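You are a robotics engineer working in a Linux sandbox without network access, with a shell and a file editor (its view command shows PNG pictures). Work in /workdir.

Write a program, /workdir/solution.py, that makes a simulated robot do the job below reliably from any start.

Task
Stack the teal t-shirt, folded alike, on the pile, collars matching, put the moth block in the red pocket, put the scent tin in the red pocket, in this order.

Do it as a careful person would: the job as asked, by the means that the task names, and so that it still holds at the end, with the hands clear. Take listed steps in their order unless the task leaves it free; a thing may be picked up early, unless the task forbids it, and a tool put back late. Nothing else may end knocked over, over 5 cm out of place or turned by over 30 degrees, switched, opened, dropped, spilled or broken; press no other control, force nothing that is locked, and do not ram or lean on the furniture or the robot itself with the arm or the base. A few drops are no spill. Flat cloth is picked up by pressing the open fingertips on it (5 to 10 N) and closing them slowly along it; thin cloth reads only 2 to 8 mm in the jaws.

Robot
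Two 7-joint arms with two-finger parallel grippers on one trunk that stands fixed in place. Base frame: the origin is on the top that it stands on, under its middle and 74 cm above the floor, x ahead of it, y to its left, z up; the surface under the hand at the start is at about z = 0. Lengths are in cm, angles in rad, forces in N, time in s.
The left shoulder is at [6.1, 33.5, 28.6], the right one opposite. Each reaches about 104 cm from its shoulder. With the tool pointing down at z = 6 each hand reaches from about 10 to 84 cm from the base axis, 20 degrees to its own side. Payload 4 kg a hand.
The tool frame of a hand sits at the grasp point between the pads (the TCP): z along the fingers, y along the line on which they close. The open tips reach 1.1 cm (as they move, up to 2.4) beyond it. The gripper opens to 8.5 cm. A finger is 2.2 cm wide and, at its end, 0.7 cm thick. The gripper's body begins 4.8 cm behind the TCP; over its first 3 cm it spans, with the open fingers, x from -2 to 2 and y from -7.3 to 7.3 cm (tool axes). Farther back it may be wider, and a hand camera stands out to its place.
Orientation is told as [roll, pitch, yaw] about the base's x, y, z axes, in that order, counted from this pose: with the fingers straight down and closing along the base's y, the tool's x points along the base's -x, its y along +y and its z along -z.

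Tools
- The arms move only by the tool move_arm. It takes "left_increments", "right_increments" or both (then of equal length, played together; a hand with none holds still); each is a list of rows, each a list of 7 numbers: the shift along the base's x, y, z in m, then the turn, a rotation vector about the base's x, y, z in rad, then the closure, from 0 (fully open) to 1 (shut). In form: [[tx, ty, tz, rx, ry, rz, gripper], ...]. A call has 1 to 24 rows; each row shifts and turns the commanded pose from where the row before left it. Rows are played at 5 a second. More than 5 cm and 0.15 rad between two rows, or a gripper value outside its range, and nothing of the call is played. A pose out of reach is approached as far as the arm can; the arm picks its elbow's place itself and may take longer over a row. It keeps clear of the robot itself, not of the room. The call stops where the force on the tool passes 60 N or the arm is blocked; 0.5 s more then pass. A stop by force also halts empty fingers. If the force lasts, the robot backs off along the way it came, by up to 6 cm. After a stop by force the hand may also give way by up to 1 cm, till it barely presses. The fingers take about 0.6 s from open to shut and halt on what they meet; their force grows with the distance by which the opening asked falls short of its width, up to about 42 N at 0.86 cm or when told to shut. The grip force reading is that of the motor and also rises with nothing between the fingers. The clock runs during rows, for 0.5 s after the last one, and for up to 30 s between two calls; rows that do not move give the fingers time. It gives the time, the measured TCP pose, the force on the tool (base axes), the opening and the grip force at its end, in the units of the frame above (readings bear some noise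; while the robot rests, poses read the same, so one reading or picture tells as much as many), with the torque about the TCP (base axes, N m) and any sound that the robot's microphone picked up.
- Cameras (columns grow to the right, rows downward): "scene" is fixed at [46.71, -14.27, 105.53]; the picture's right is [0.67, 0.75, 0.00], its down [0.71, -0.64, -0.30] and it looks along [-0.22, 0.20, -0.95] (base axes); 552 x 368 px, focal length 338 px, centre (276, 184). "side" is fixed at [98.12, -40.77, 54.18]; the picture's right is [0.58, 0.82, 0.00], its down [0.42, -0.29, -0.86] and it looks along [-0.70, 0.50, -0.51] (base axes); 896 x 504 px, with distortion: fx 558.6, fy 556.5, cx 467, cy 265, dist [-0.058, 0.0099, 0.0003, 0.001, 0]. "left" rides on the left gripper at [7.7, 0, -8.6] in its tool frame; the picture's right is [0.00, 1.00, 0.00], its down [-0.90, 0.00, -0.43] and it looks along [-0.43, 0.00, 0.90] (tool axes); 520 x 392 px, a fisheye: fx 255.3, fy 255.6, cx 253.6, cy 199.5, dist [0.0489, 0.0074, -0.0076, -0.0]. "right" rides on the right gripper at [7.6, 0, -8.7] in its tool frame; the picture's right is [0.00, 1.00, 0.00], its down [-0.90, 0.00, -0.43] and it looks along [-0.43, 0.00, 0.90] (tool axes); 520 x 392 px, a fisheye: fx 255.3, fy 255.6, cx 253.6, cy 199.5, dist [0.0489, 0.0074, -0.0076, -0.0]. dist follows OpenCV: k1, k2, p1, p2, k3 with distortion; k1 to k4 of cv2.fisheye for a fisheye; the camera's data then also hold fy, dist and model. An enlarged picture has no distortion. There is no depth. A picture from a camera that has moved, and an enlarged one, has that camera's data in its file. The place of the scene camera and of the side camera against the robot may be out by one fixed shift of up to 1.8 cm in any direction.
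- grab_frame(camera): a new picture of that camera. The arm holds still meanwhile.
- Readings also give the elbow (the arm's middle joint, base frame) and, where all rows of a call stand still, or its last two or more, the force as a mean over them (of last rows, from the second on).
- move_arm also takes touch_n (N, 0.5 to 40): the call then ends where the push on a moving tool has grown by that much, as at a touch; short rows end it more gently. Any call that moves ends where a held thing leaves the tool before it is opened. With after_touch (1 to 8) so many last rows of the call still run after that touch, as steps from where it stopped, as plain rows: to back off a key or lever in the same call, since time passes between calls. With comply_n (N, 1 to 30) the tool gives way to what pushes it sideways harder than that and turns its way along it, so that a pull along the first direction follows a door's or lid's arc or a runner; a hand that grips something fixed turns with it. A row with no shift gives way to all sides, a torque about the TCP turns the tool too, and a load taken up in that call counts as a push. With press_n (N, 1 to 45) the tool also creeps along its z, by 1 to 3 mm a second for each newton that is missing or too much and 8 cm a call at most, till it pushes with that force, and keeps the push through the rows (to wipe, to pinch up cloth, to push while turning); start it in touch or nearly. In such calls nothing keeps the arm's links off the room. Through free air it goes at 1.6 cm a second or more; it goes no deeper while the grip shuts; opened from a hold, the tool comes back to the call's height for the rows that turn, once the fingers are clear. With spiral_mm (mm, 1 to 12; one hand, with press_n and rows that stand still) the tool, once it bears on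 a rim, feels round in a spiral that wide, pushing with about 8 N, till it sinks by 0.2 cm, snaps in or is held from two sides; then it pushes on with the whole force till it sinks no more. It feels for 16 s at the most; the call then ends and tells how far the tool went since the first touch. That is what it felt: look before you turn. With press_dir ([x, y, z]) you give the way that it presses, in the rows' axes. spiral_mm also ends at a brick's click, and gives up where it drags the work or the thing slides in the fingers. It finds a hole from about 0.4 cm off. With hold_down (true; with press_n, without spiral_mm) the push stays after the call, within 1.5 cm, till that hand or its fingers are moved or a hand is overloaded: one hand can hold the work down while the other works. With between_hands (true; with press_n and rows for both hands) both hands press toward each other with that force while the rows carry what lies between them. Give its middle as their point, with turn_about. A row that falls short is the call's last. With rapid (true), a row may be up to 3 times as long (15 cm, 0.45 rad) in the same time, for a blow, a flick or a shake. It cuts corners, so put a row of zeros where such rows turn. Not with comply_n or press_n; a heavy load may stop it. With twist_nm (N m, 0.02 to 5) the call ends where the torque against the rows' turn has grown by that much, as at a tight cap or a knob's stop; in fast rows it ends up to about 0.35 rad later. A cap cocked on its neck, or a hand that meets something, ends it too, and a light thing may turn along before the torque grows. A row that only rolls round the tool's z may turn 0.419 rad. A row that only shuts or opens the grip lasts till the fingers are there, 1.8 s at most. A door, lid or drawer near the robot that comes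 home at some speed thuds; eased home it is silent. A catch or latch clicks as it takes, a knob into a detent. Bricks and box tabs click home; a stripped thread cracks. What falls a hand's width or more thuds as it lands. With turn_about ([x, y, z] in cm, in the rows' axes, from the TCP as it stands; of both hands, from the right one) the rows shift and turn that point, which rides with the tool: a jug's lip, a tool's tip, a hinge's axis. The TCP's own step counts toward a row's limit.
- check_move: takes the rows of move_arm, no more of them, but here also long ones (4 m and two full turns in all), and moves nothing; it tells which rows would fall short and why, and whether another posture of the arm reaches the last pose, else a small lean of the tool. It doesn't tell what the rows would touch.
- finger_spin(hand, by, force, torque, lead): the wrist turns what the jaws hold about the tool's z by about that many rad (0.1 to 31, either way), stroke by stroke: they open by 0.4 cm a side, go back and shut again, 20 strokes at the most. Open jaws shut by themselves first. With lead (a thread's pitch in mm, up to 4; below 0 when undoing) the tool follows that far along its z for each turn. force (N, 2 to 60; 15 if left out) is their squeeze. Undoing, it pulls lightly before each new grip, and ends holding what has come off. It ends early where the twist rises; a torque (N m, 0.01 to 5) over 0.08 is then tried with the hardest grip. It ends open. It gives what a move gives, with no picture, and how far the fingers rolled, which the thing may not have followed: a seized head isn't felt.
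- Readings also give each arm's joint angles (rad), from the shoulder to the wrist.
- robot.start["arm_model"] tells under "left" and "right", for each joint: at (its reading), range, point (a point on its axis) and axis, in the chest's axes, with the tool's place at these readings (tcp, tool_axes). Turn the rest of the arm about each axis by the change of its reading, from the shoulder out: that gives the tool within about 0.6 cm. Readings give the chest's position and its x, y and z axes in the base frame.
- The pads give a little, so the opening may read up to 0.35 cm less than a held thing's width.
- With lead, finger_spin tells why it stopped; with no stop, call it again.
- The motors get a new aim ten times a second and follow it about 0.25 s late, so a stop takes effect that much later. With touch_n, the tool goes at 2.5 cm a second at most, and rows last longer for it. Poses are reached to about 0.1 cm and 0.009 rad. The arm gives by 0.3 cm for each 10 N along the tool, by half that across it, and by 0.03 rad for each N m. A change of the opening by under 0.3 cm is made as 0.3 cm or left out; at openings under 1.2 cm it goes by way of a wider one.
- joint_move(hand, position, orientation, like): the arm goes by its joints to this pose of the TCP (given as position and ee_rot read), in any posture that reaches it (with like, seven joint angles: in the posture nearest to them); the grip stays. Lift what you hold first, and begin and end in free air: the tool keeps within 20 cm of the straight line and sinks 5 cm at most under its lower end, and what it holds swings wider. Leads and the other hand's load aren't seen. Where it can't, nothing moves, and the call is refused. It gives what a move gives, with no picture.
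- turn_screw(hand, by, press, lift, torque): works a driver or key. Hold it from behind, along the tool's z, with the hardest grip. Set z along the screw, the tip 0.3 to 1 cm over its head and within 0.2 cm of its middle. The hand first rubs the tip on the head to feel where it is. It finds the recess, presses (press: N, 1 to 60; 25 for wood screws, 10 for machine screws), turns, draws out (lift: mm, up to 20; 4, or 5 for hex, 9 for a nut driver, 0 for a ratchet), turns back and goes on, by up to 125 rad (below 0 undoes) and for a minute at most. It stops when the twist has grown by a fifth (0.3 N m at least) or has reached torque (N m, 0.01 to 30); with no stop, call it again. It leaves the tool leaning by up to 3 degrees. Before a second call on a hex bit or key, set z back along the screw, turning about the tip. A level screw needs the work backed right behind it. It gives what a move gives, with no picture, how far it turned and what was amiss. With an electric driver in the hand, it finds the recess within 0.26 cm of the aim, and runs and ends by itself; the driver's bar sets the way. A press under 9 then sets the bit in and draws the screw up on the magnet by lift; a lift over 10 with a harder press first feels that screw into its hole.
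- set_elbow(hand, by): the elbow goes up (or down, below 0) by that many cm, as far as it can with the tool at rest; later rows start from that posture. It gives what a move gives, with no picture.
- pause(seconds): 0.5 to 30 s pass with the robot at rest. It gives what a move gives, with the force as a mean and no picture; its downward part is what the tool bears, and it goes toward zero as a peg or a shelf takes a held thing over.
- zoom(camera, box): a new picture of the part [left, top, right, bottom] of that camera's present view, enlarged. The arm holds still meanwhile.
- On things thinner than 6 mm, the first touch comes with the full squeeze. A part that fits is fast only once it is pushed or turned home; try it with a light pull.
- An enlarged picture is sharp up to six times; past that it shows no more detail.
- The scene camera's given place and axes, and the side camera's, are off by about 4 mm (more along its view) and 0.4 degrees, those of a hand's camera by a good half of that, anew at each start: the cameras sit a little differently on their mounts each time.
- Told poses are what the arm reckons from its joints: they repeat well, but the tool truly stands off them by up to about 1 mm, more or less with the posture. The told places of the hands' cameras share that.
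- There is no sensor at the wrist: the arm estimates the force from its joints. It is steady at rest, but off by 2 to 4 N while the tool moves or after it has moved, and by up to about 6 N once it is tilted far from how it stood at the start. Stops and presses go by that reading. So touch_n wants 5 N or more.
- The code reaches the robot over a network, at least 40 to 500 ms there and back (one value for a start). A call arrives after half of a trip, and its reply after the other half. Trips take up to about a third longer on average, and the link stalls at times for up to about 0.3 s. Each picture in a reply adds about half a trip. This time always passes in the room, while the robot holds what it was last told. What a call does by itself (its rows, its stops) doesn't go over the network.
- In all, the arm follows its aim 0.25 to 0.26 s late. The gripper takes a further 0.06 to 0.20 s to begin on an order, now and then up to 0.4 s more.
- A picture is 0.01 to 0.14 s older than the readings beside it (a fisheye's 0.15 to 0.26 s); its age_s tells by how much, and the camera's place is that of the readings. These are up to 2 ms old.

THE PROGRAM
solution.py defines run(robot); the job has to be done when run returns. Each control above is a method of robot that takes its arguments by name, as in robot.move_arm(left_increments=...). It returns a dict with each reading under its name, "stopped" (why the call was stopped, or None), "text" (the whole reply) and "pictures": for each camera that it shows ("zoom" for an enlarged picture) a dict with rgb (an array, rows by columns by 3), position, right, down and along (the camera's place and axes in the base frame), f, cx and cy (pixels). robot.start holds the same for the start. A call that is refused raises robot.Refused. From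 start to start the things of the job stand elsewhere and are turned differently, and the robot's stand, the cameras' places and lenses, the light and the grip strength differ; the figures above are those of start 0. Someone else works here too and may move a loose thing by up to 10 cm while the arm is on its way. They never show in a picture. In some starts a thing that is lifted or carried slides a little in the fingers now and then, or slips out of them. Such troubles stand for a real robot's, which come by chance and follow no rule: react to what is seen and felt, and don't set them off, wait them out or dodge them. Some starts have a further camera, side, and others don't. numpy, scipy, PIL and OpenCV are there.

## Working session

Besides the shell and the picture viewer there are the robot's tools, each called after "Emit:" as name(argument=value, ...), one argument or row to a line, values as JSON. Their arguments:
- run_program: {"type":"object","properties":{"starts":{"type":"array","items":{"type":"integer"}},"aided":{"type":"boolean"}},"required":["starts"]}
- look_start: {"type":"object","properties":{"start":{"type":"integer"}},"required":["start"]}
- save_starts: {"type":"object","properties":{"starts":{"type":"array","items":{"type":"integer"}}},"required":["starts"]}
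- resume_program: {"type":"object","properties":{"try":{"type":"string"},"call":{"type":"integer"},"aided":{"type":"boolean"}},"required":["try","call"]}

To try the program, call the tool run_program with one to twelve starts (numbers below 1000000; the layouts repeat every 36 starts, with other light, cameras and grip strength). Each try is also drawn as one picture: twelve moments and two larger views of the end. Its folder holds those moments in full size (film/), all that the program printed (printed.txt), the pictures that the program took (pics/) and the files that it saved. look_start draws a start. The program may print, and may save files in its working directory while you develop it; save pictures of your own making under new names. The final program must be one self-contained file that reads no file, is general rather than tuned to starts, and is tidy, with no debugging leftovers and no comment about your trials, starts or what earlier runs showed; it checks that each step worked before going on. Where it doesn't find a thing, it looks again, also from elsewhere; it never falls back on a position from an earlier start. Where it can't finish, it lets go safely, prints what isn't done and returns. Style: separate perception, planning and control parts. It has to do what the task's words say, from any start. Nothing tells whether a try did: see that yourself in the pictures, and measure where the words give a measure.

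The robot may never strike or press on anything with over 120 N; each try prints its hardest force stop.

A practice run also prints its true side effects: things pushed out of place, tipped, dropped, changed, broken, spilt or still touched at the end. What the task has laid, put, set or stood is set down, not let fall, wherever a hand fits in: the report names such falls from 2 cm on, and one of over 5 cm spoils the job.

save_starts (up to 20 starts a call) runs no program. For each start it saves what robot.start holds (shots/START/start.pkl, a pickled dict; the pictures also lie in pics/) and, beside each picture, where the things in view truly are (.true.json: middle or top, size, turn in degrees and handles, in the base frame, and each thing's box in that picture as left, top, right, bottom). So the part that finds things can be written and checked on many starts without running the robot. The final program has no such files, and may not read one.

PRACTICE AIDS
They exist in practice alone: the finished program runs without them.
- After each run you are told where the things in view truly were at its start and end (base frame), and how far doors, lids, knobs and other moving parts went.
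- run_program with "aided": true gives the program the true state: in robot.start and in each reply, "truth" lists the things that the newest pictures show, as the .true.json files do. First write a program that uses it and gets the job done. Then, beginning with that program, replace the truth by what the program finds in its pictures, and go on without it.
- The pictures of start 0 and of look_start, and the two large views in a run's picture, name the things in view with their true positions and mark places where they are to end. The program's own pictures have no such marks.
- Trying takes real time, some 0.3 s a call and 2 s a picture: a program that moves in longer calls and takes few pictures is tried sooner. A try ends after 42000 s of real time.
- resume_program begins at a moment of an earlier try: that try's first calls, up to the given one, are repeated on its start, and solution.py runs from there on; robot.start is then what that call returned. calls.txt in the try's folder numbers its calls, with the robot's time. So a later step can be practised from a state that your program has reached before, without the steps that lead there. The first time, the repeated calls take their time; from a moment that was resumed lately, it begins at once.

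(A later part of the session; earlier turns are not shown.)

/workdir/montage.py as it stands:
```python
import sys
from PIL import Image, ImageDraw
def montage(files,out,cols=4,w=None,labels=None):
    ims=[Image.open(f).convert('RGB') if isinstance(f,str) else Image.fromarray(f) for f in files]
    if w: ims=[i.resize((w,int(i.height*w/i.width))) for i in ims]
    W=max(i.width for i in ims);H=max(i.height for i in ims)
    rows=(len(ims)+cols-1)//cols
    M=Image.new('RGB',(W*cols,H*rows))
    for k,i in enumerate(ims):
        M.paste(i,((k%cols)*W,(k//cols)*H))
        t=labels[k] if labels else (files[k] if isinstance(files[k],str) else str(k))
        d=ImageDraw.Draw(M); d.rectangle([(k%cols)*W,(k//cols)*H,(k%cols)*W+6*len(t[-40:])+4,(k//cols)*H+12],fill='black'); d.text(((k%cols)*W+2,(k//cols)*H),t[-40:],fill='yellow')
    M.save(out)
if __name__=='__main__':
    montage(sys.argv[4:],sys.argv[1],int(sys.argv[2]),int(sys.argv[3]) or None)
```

View /workdir/tmp/m.png

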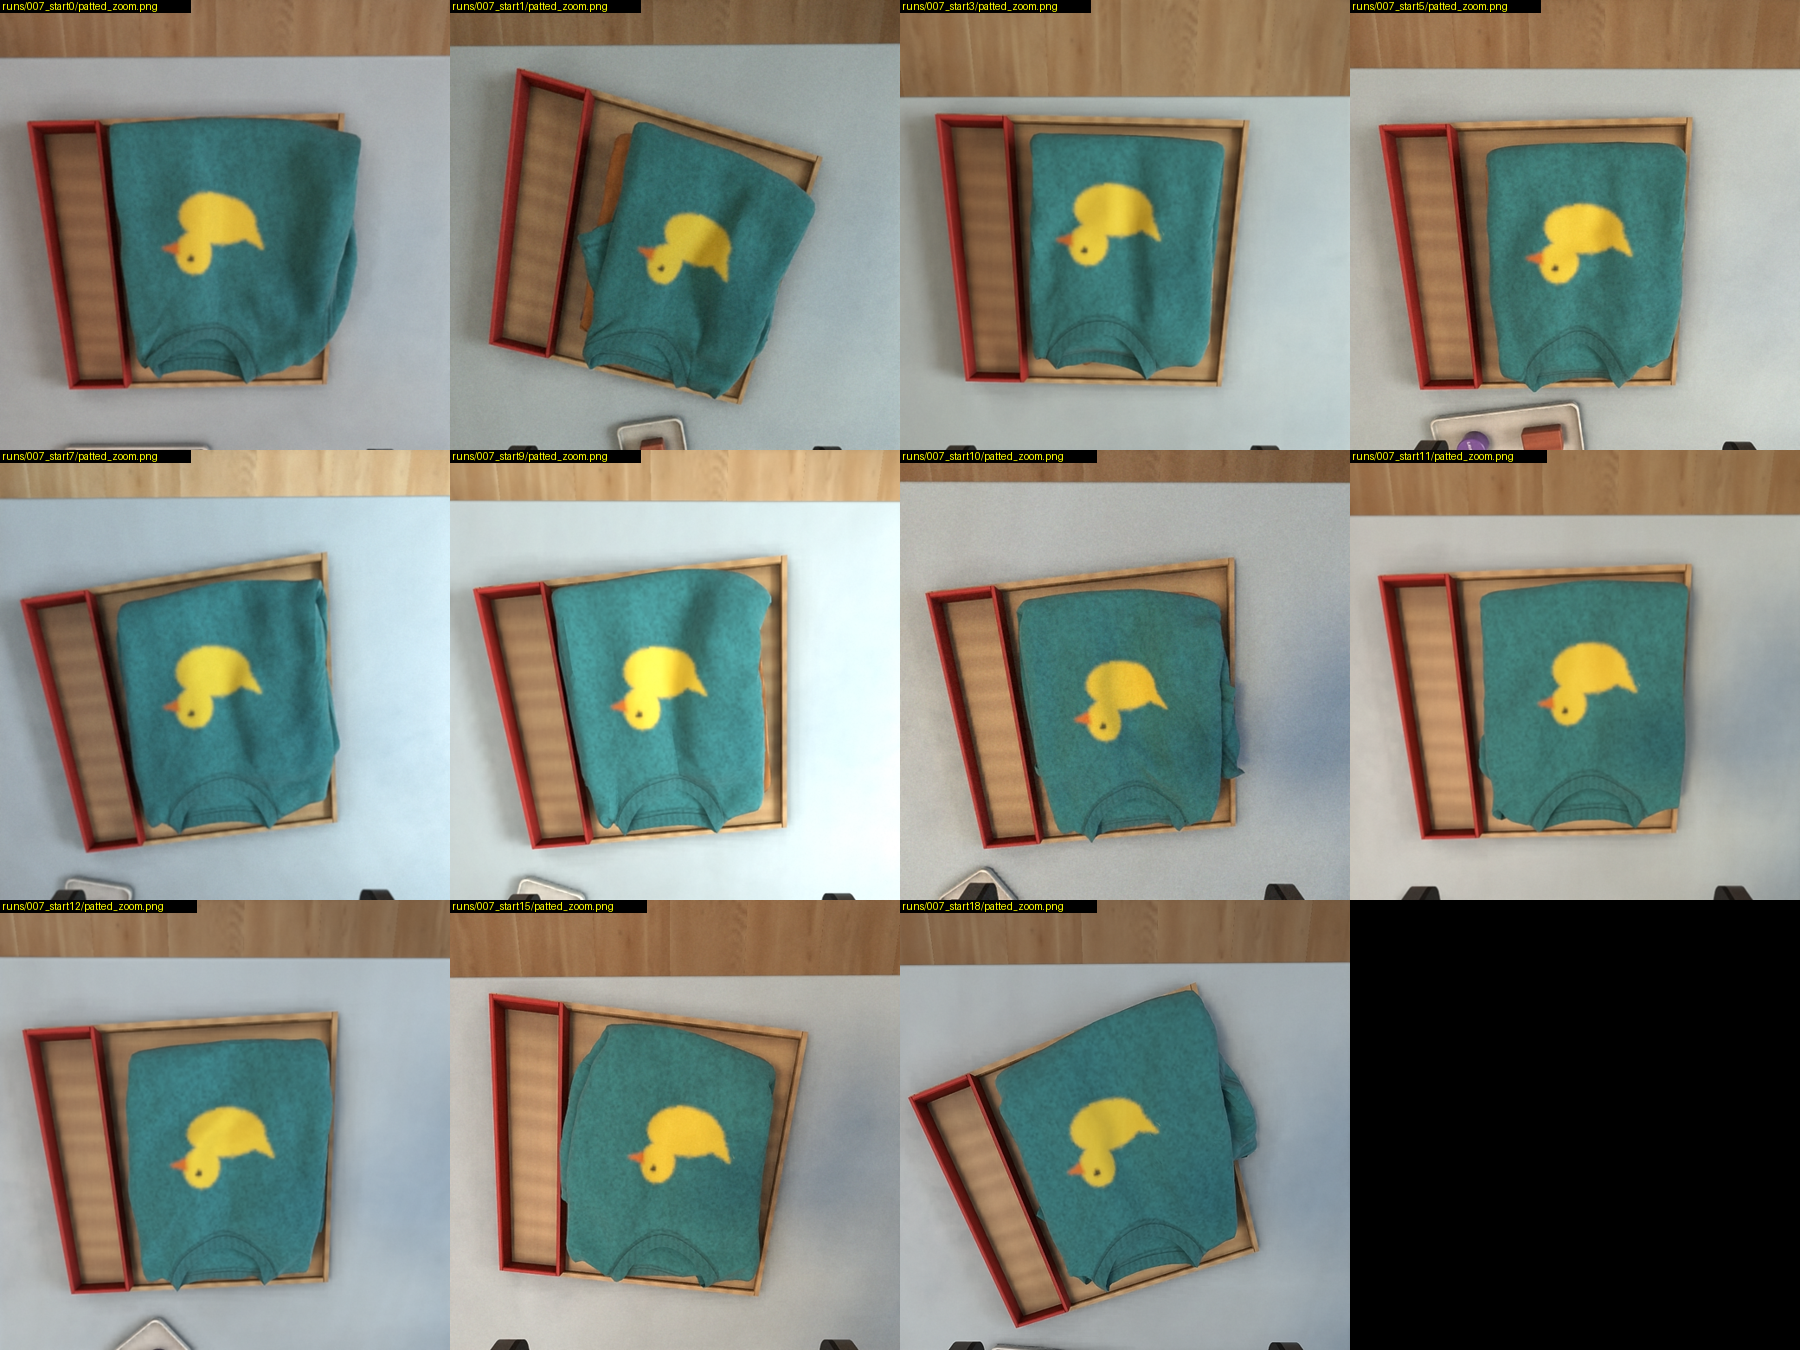

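View /workdir/tmp/m2.png

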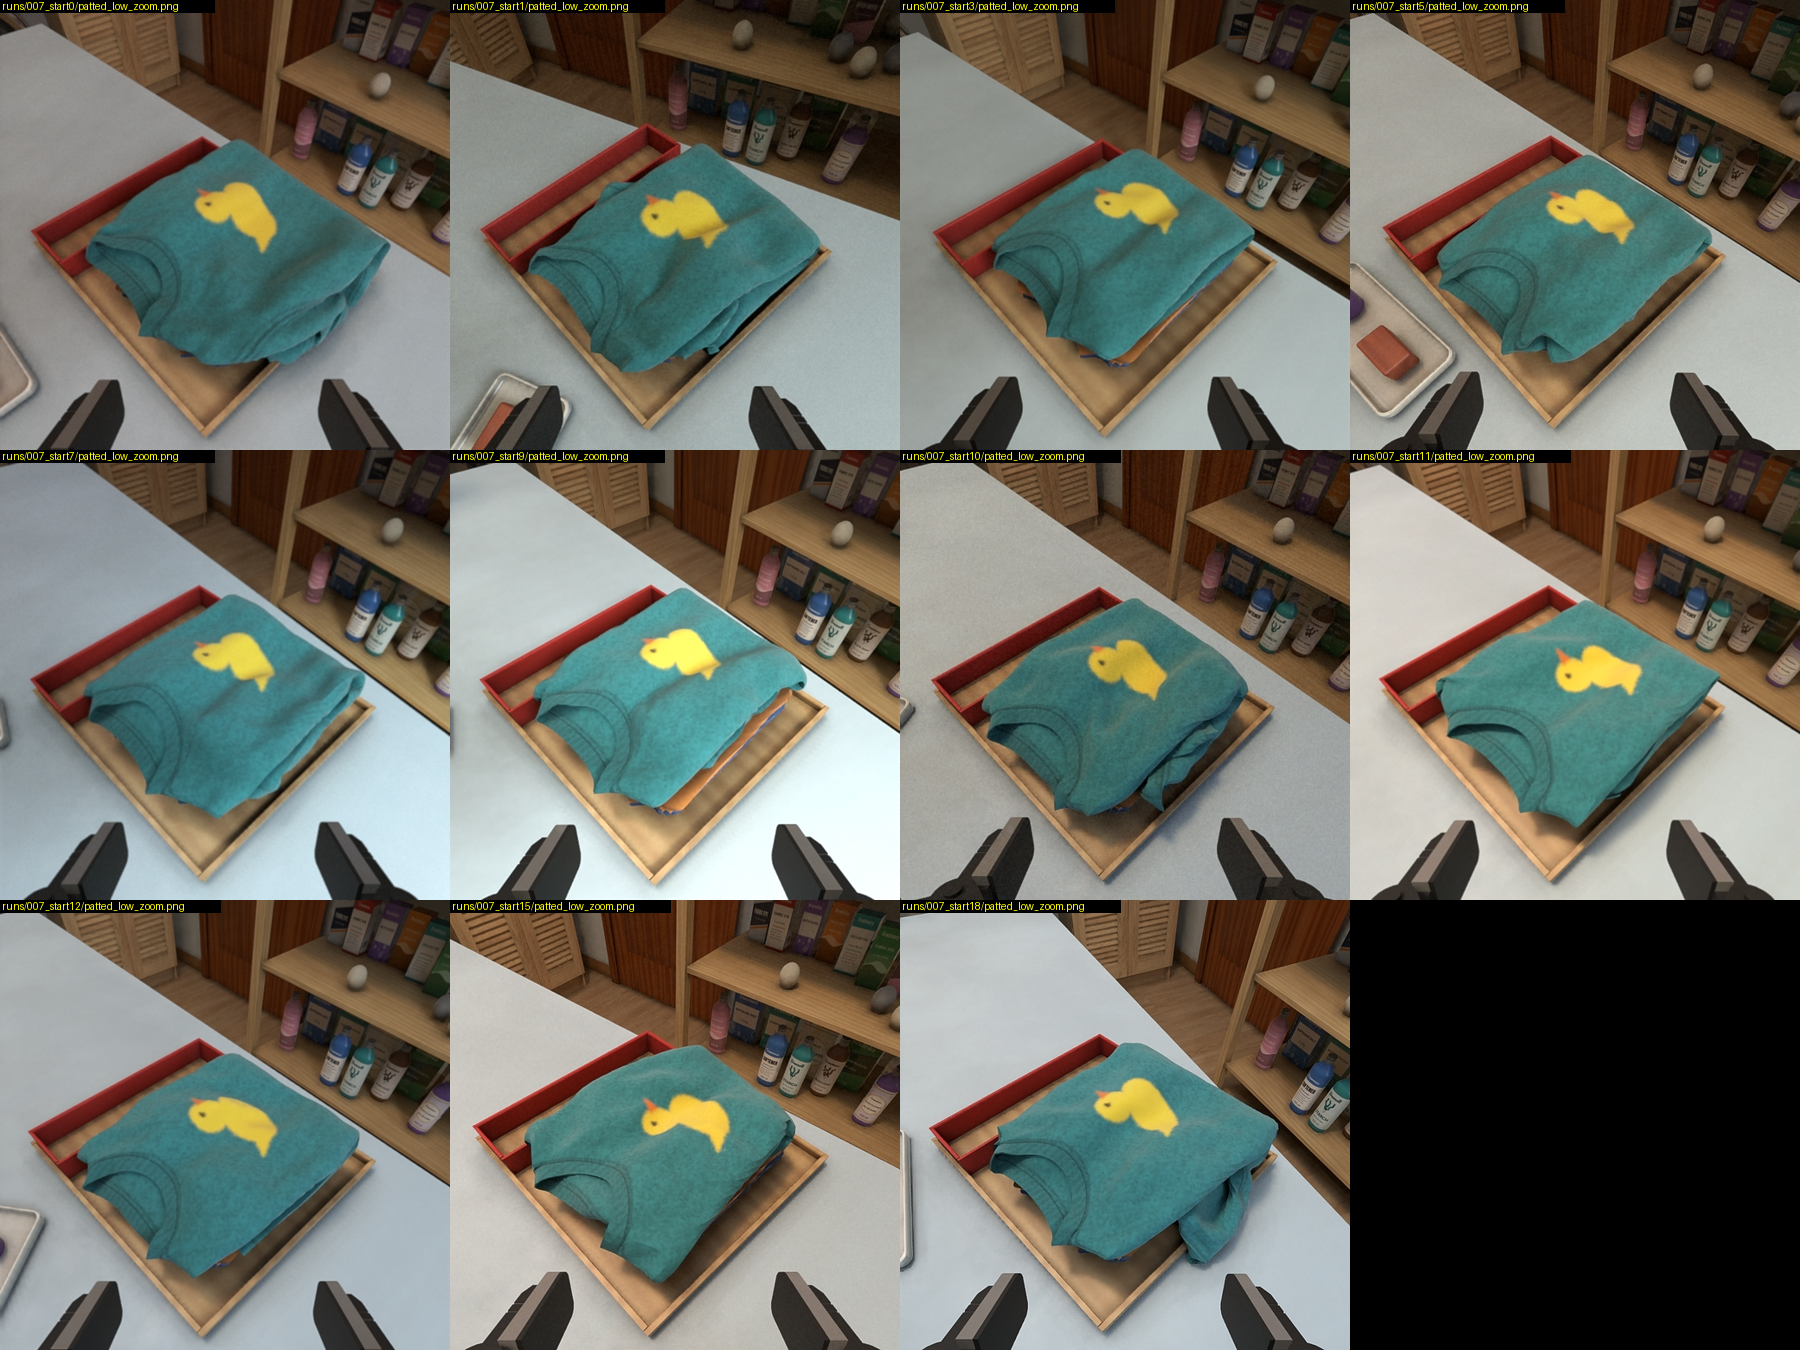

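```bash
cd /workdir && python3 montage.py tmp/m3.png 4 450 $(for s in 0 1 3 5 7 9 10 11 12 15 18; do echo runs/007_start$s/strip_zoom.png; done); python3 dev/hems.py 007 | cut -c1-220; cat dev/hems.py
```

```text
 0 strip [-4.6, 1.9, -1.8, -0.6] neck 2.5 | hang (-7.4 -10.0 8.4) (-6.6 4.7 5.5) | turn (-3.5 -9.4 2.3) (-6.0 6.8 6.9) | edges 
 1 strip [-3.2, 2.2, -0.0, -5.7] neck 2.6 | hang (-9.4 -3.7 8.3) (-8.8 4.9 6.0) | turn (-7.5 -7.2 6.9) (-7.3 3.8 6.2) | edges 
 3 strip [-2.7, 1.3, -0.2, -3.6] neck 2.1 | hang (-7.5 -2.1 7.6) (-6.4 1.4 7.0) | turn (-7.4 -3.3 5.9) (-6.9 1.3 5.9) | edges 
 5 strip [-2.6, 0.7, 1.1, -4.4] neck 1.4 | hang (-7.0 -2.4 7.9) (-6.1 1.8 7.0) | turn (-5.9 -3.2 6.4) (-4.7 1.6 5.5) | edges 
 7 strip [-3.2, 1.4, 0.8, -2.7] neck 1.8 | hang (-10.0 -5.0 7.6) (-5.7 2.9 6.6) | turn (-7.5 -8.5 6.7) (-7.1 3.0 6.0) | edges 
 9 strip [-2.7, -0.3, -2.0, 0.6] neck 0.1 | hang (-9.0 -4.8 7.4) (-5.6 3.5 6.9) | turn (-6.3 -3.7 7.7) (-6.1 6.1 6.5) | edges 
10 strip [-2.2, 2.2, -0.8, -5.6] neck 0.2 | hang (-10.5 -6.2 7.7) (-6.7 3.7 7.7) | turn (-7.9 -10.8 6.6) (-7.0 5.1 7.3) | edges 
11 strip [-5.4, 2.2, -1.0, -7.3] neck -0.6 | hang (-9.6 -3.5 7.2) (-6.6 1.2 8.8) | turn (-7.9 -7.4 6.8) (-6.2 1.5 7.2) | edges 
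12 strip [-2.1, 0.5, -0.2, -0.4] neck 0.4 | hang (-7.6 -1.7 8.1) (-5.7 0.7 7.8) | turn (-6.9 -4.5 6.0) (-5.3 0.9 6.5) | edges 
15 strip [-3.3, 2.4, 1.7, -5.3] neck -0.1 | hang (-6.0 3.0 9.1) (-8.5 4.3 8.2) | turn (-5.7 2.2 6.8) (-5.8 8.7 6.6) | edges 
import sys,re,glob,ast,numpy as np
def fr(l):
    m=re.search(r'origin=array\(\[ *([-\d.]+) *, *([-\d.]+) *\]\), yaw=np.float64\(([-\d.e]+)',l); y=float(m[3]); o=np.array([float(m[1]),float(m[2])])
    R=np.array([[np.cos(y),np.sin(y)],[-np.sin(y),np.cos(y)]]); return lambda p:np.c_[(np.array(p)[:,:2]-o)@R.T,np.array(p)[:,2]].round(1)
def tr(l): return ast.literal_eval(l[l.index("{'teal"):])['teal t-shirt']
f=lambda a:' '.join('(%.1f %.1f %.1f)'%tuple(p) for p in a)
for d in sorted(glob.glob(f'/workdir/runs/{sys.argv[1]}_start*'),key=lambda d:int(d.split('start')[-1])):
    L=open(d+'/log.txt').read().split('\n'); M=[l for l in L if l.startswith('MISFITS')]
    if not M: continue
    pile=fr(M[0]); last=lambda h:[i for i,l in enumerate(L) if l=='HOOK '+h][-1]
    nxt=lambda i:tr(next(l for l in L[i:] if "'teal t-shirt': {" in l))
    i=last('strip'); sl=[l for l in L[:i] if l.startswith('SHIRT')][-1]; T=nxt(i); c=fr(sl)(T['own_corners'])
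    print(d.split('start')[-1].rjust(2),'strip',c[:,1].tolist(),'neck',fr(sl)([T['neck']])[0,1],'| hang',f(pile(nxt(last('hanging'))['own_corners'][:2])),'| turn',f(pile(nxt(last('turning'))['own_corners'][:2])),'| edges',sl[sl.index('[['):][:110] if len(sys.argv)>2 else '')Traceback (most recent call last):
  File "/workdir/dev/hems.py", line 12, in <module>
    i=last('strip'); sl=[l for l in L[:i] if l.startswith('SHIRT')][-1]; T=nxt(i); c=fr(sl)(T['own_corners'])
                                                                                     ~~^^^^
  File "/workdir/dev/hems.py", line 3, in fr
    m=re.search(r'origin=array\(\[ *([-\d.]+) *, *([-\d.]+) *\]\), yaw=np.float64\(([-\d.e]+)',l); y=float(m[3]); o=np.array([float(m[1]),float(m[2])])
                                                                                                           ~^^^
TypeError: 'NoneType' object is not subscriptable
```

View /workdir/tmp/m3.png

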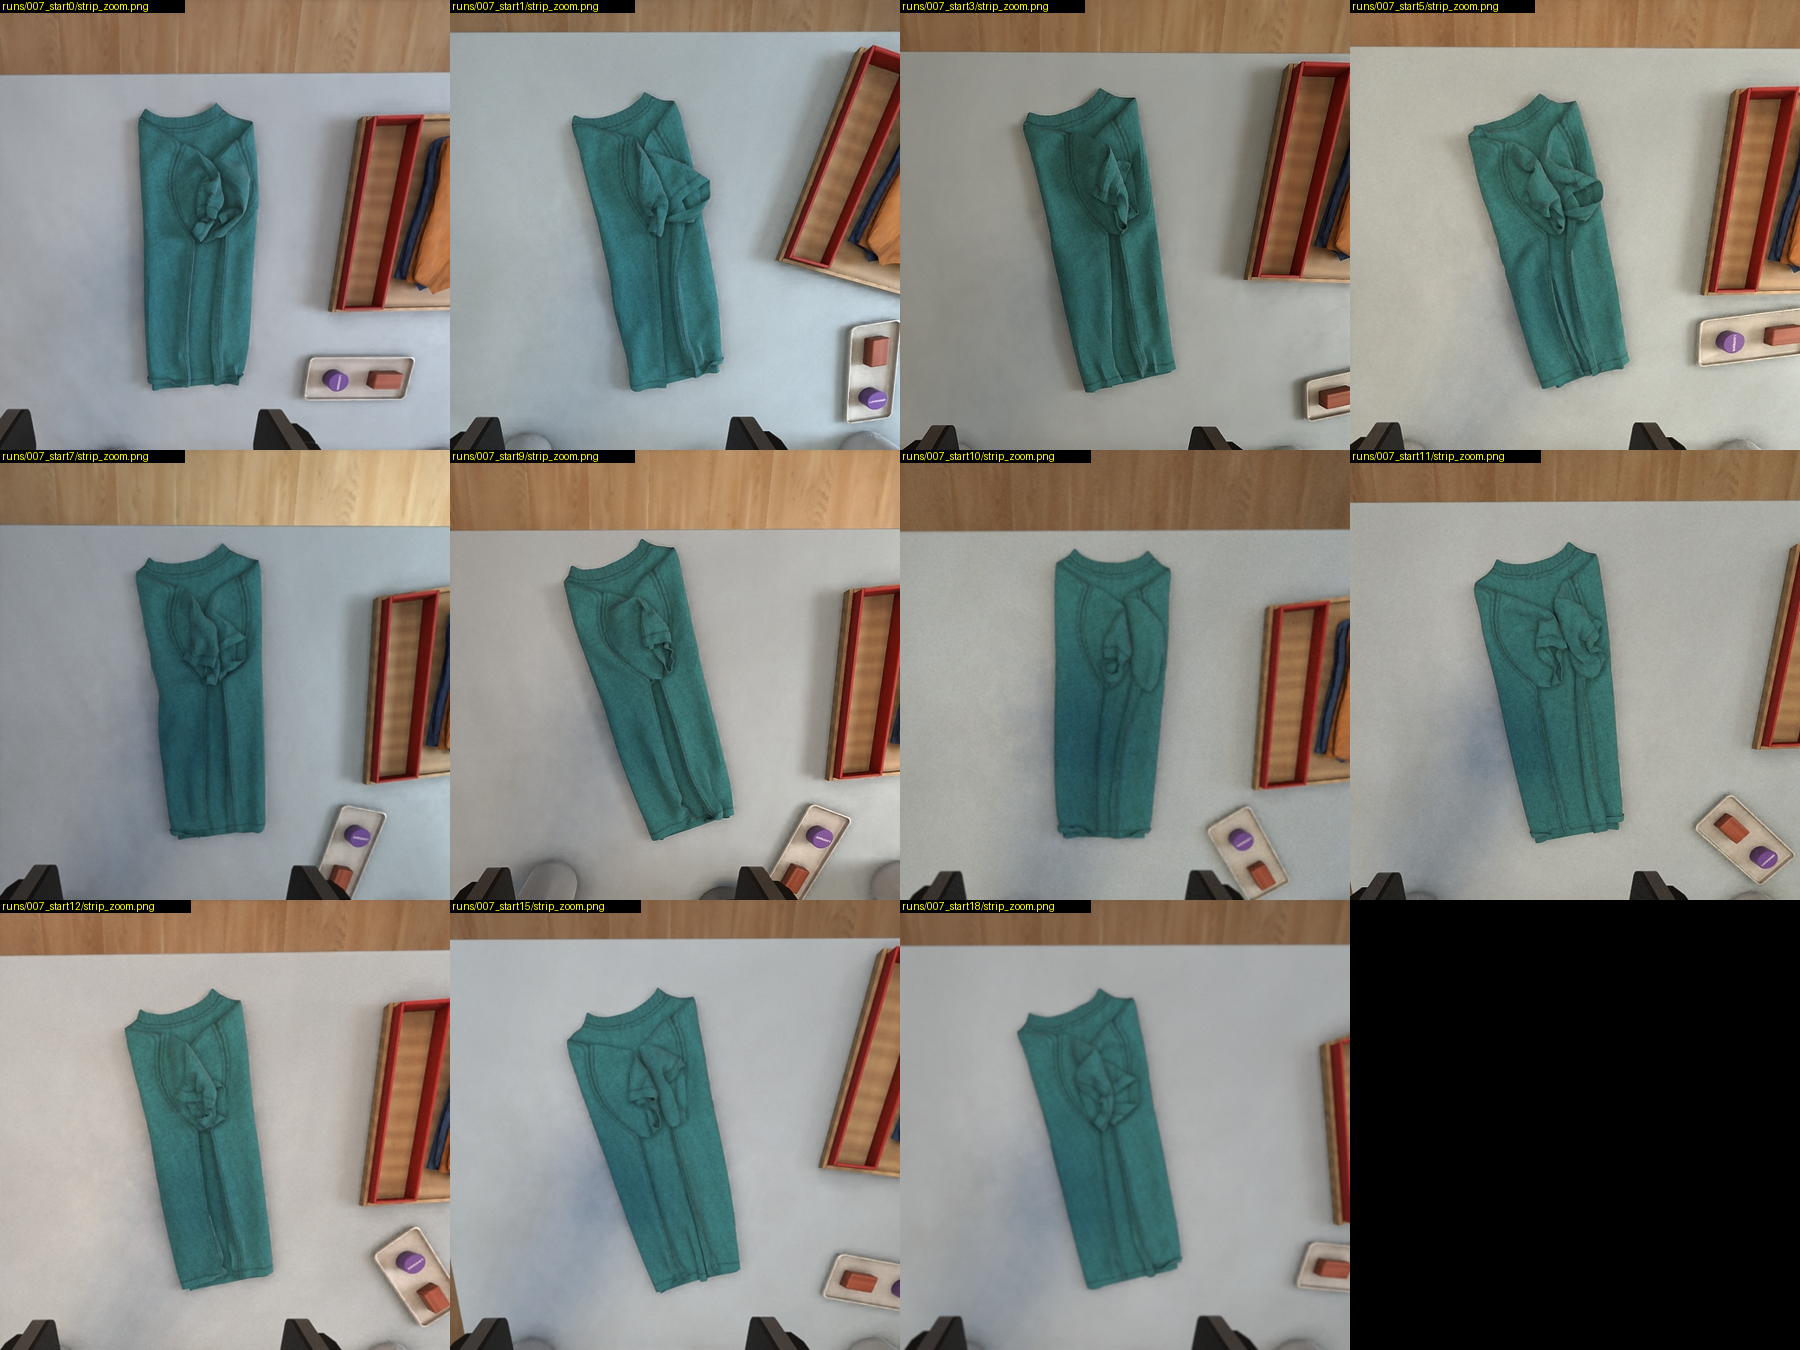

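```bash
cd /workdir && cat > dev/folds.py <<'EOF'
"""folds.py NNN [starts]: flat / one fold / strip, drawn in the flat shirt's frame with the true corners."""
import sys,re,glob,ast,numpy as np,cv2
def fr(l):
    m=re.search(r'origin=array\(\[ *([-\d.e]+) *, *([-\d.e]+) *\]\), yaw=np.float64\(([-\d.e]+)',l)
    if not m: return None
    return np.array([float(m[1]),float(m[2])]),float(m[3])
def tr(l): return ast.literal_eval(l[l.index("{'teal"):])['teal t-shirt']
tiles=[]
D=sorted(glob.glob(f'/workdir/runs/{sys.argv[1]}_start*'),key=lambda d:int(d.split('start')[-1]))
if len(sys.argv)>2: D=[d for d in D if d.split('start')[-1] in sys.argv[2:]]
for d in D:
    L=open(d+'/log.txt').read().split('\n'); S=[i for i,l in enumerate(L) if l.startswith('SHIRT') and fr(l)][:3]
    if len(S)<3: continue
    o,y=fr(L[S[0]]); R=np.array([[np.cos(y),np.sin(y)],[-np.sin(y),np.cos(y)]]); row=[]; out=d.split('start')[-1].rjust(2)
    for n,i in enumerate(S):
        k=L[i].split()[1]; im=cv2.imread(f'{d}/shirt{k}.png'); half=(23,23,13)[n]; left=(23,23,13)[n]; right=(23,13,13)[n]; sc=8
        a,b=np.meshgrid(np.arange(46,-3,-1/sc),np.arange(left,-right,-1/sc),indexing='ij'); P=o+np.dstack([a,b])@R
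        t=cv2.remap(im,((P[...,1]+85)*5).astype('f4'),((P[...,0]+5)*5).astype('f4'),cv2.INTER_CUBIC)
        px=lambda p:(int((left-p[1])*sc),int((46-p[0])*sc))
        for v in(-8.6,0,8.6): cv2.line(t,px((46,v)),px((-3,v)),(255,255,255),1)
        try:
            T=tr(next(l for l in L[:i][::-1] if "'teal t-shirt': {" in l)); c=(np.array(T['own_corners']+[T['neck']])[:,:2]-o)@R.T
            for p in c: cv2.circle(t,px(p),3,(0,0,255),-1)
            out+=' | '+' '.join('(%.0f %.1f)'%tuple(p) for p in c)
        except StopIteration: pass
        row.append(t)
    t=np.hstack(row); cv2.putText(t,d.split('start')[-1],(4,24),0,.9,(0,0,0),2); tiles.append(t); print(out)
while len(tiles)%2: tiles.append(tiles[0]*0)
for p in range(0,len(tiles),6): cv2.imwrite(f'/workdir/tmp/folds{p//6}.png',np.vstack([np.hstack(tiles[i:i+2]) for i in range(p,min(p+6,len(tiles)),2)]))
EOF
python3 dev/folds.py 007
```

```text
 0 | (-0 -15.6) (-0 15.8) (29 18.7) (29 -18.2) (41 0.5) | (-1 -3.3) (-0 15.8) (29 18.7) (28 1.4) (41 0.4) | (-2 -5.3) (-1 1.2) (28 -4.9) (27 -3.7) (41 -1.7)
 1 | (-1 -16.1) (-0 15.2) (30 17.9) (30 -16.4) (41 0.2) | (-1 -0.5) (-0 15.1) (30 17.9) (29 -0.4) (41 0.1) | (-1 -2.9) (-2 2.6) (29 -1.9) (29 -7.5) (41 -0.2)
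 3 | (1 -15.8) (-0 16.0) (31 18.3) (32 -16.3) (42 0.5) | (0 -2.8) (-0 15.9) (31 18.3) (32 -1.9) (42 0.5) | (0 -3.4) (-0 0.6) (30 -2.0) (32 -5.5) (42 -0.2)
 5 | (0 -15.9) (0 15.5) (31 17.2) (32 -16.7) (42 0.6) | (-0 -1.6) (0 15.5) (31 17.3) (32 0.3) (41 0.5) | (-0 -3.5) (0 -0.2) (30 0.0) (30 -5.5) (41 0.3)
 7 | (-1 -15.8) (-1 15.3) (28 17.6) (30 -18.8) (41 0.5) | (-1 -3.3) (-1 15.2) (28 17.6) (30 -2.0) (41 0.3) | (-1 -2.9) (-1 1.7) (28 -1.5) (30 -5.2) (41 -1.7)
 9 | (-0 -15.8) (-0 15.8) (32 16.8) (31 -19.0) (42 0.2) | (2 -1.2) (-0 15.7) (32 16.8) (31 3.4) (42 0.2) | (1 -4.2) (1 -1.8) (31 -2.3) (31 0.3) (42 0.2)
10 | (0 -16.1) (0 15.7) (30 18.0) (31 -17.5) (42 0.4) | (-0 -2.1) (0 15.7) (30 18.0) (32 -1.3) (42 0.2) | (-1 -2.7) (-0 1.7) (30 -1.0) (32 -5.8) (42 0.1)
11 | (0 -16.0) (-0 16.0) (31 18.4) (30 -17.1) (41 0.0) | (-1 -0.4) (-0 15.9) (31 18.4) (31 0.6) (41 -0.1) | (-1 -4.8) (-0 2.8) (31 -0.5) (31 -6.7) (41 -0.0)
12 | (-1 -15.7) (-0 15.7) (30 18.4) (31 -16.8) (41 0.3) | (-0 -3.4) (-0 15.3) (30 18.4) (31 0.4) (41 0.0) | (-1 -2.7) (0 -0.1) (30 -2.8) (31 -3.1) (41 -3.0)
15 | (-0 -16.0) (-0 15.8) (31 17.4) (31 -16.8) (41 0.8) | (-0 -1.3) (0 15.5) (31 17.3) (30 -0.8) (41 0.4) | (-0 -2.6) (-0 3.1) (31 2.2) (32 -4.7) (41 0.4)
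16 | (-1 -15.8) (-0 15.7) (30 17.1) (31 -16.1) (41 0.3) | (-1 0.0) (-0 15.6) (30 17.1) (31 -1.0) (41 0.1) | (-1 0.0) (-0 15.6) (30 17.1) (31 -1.0) (41 0.1)
```

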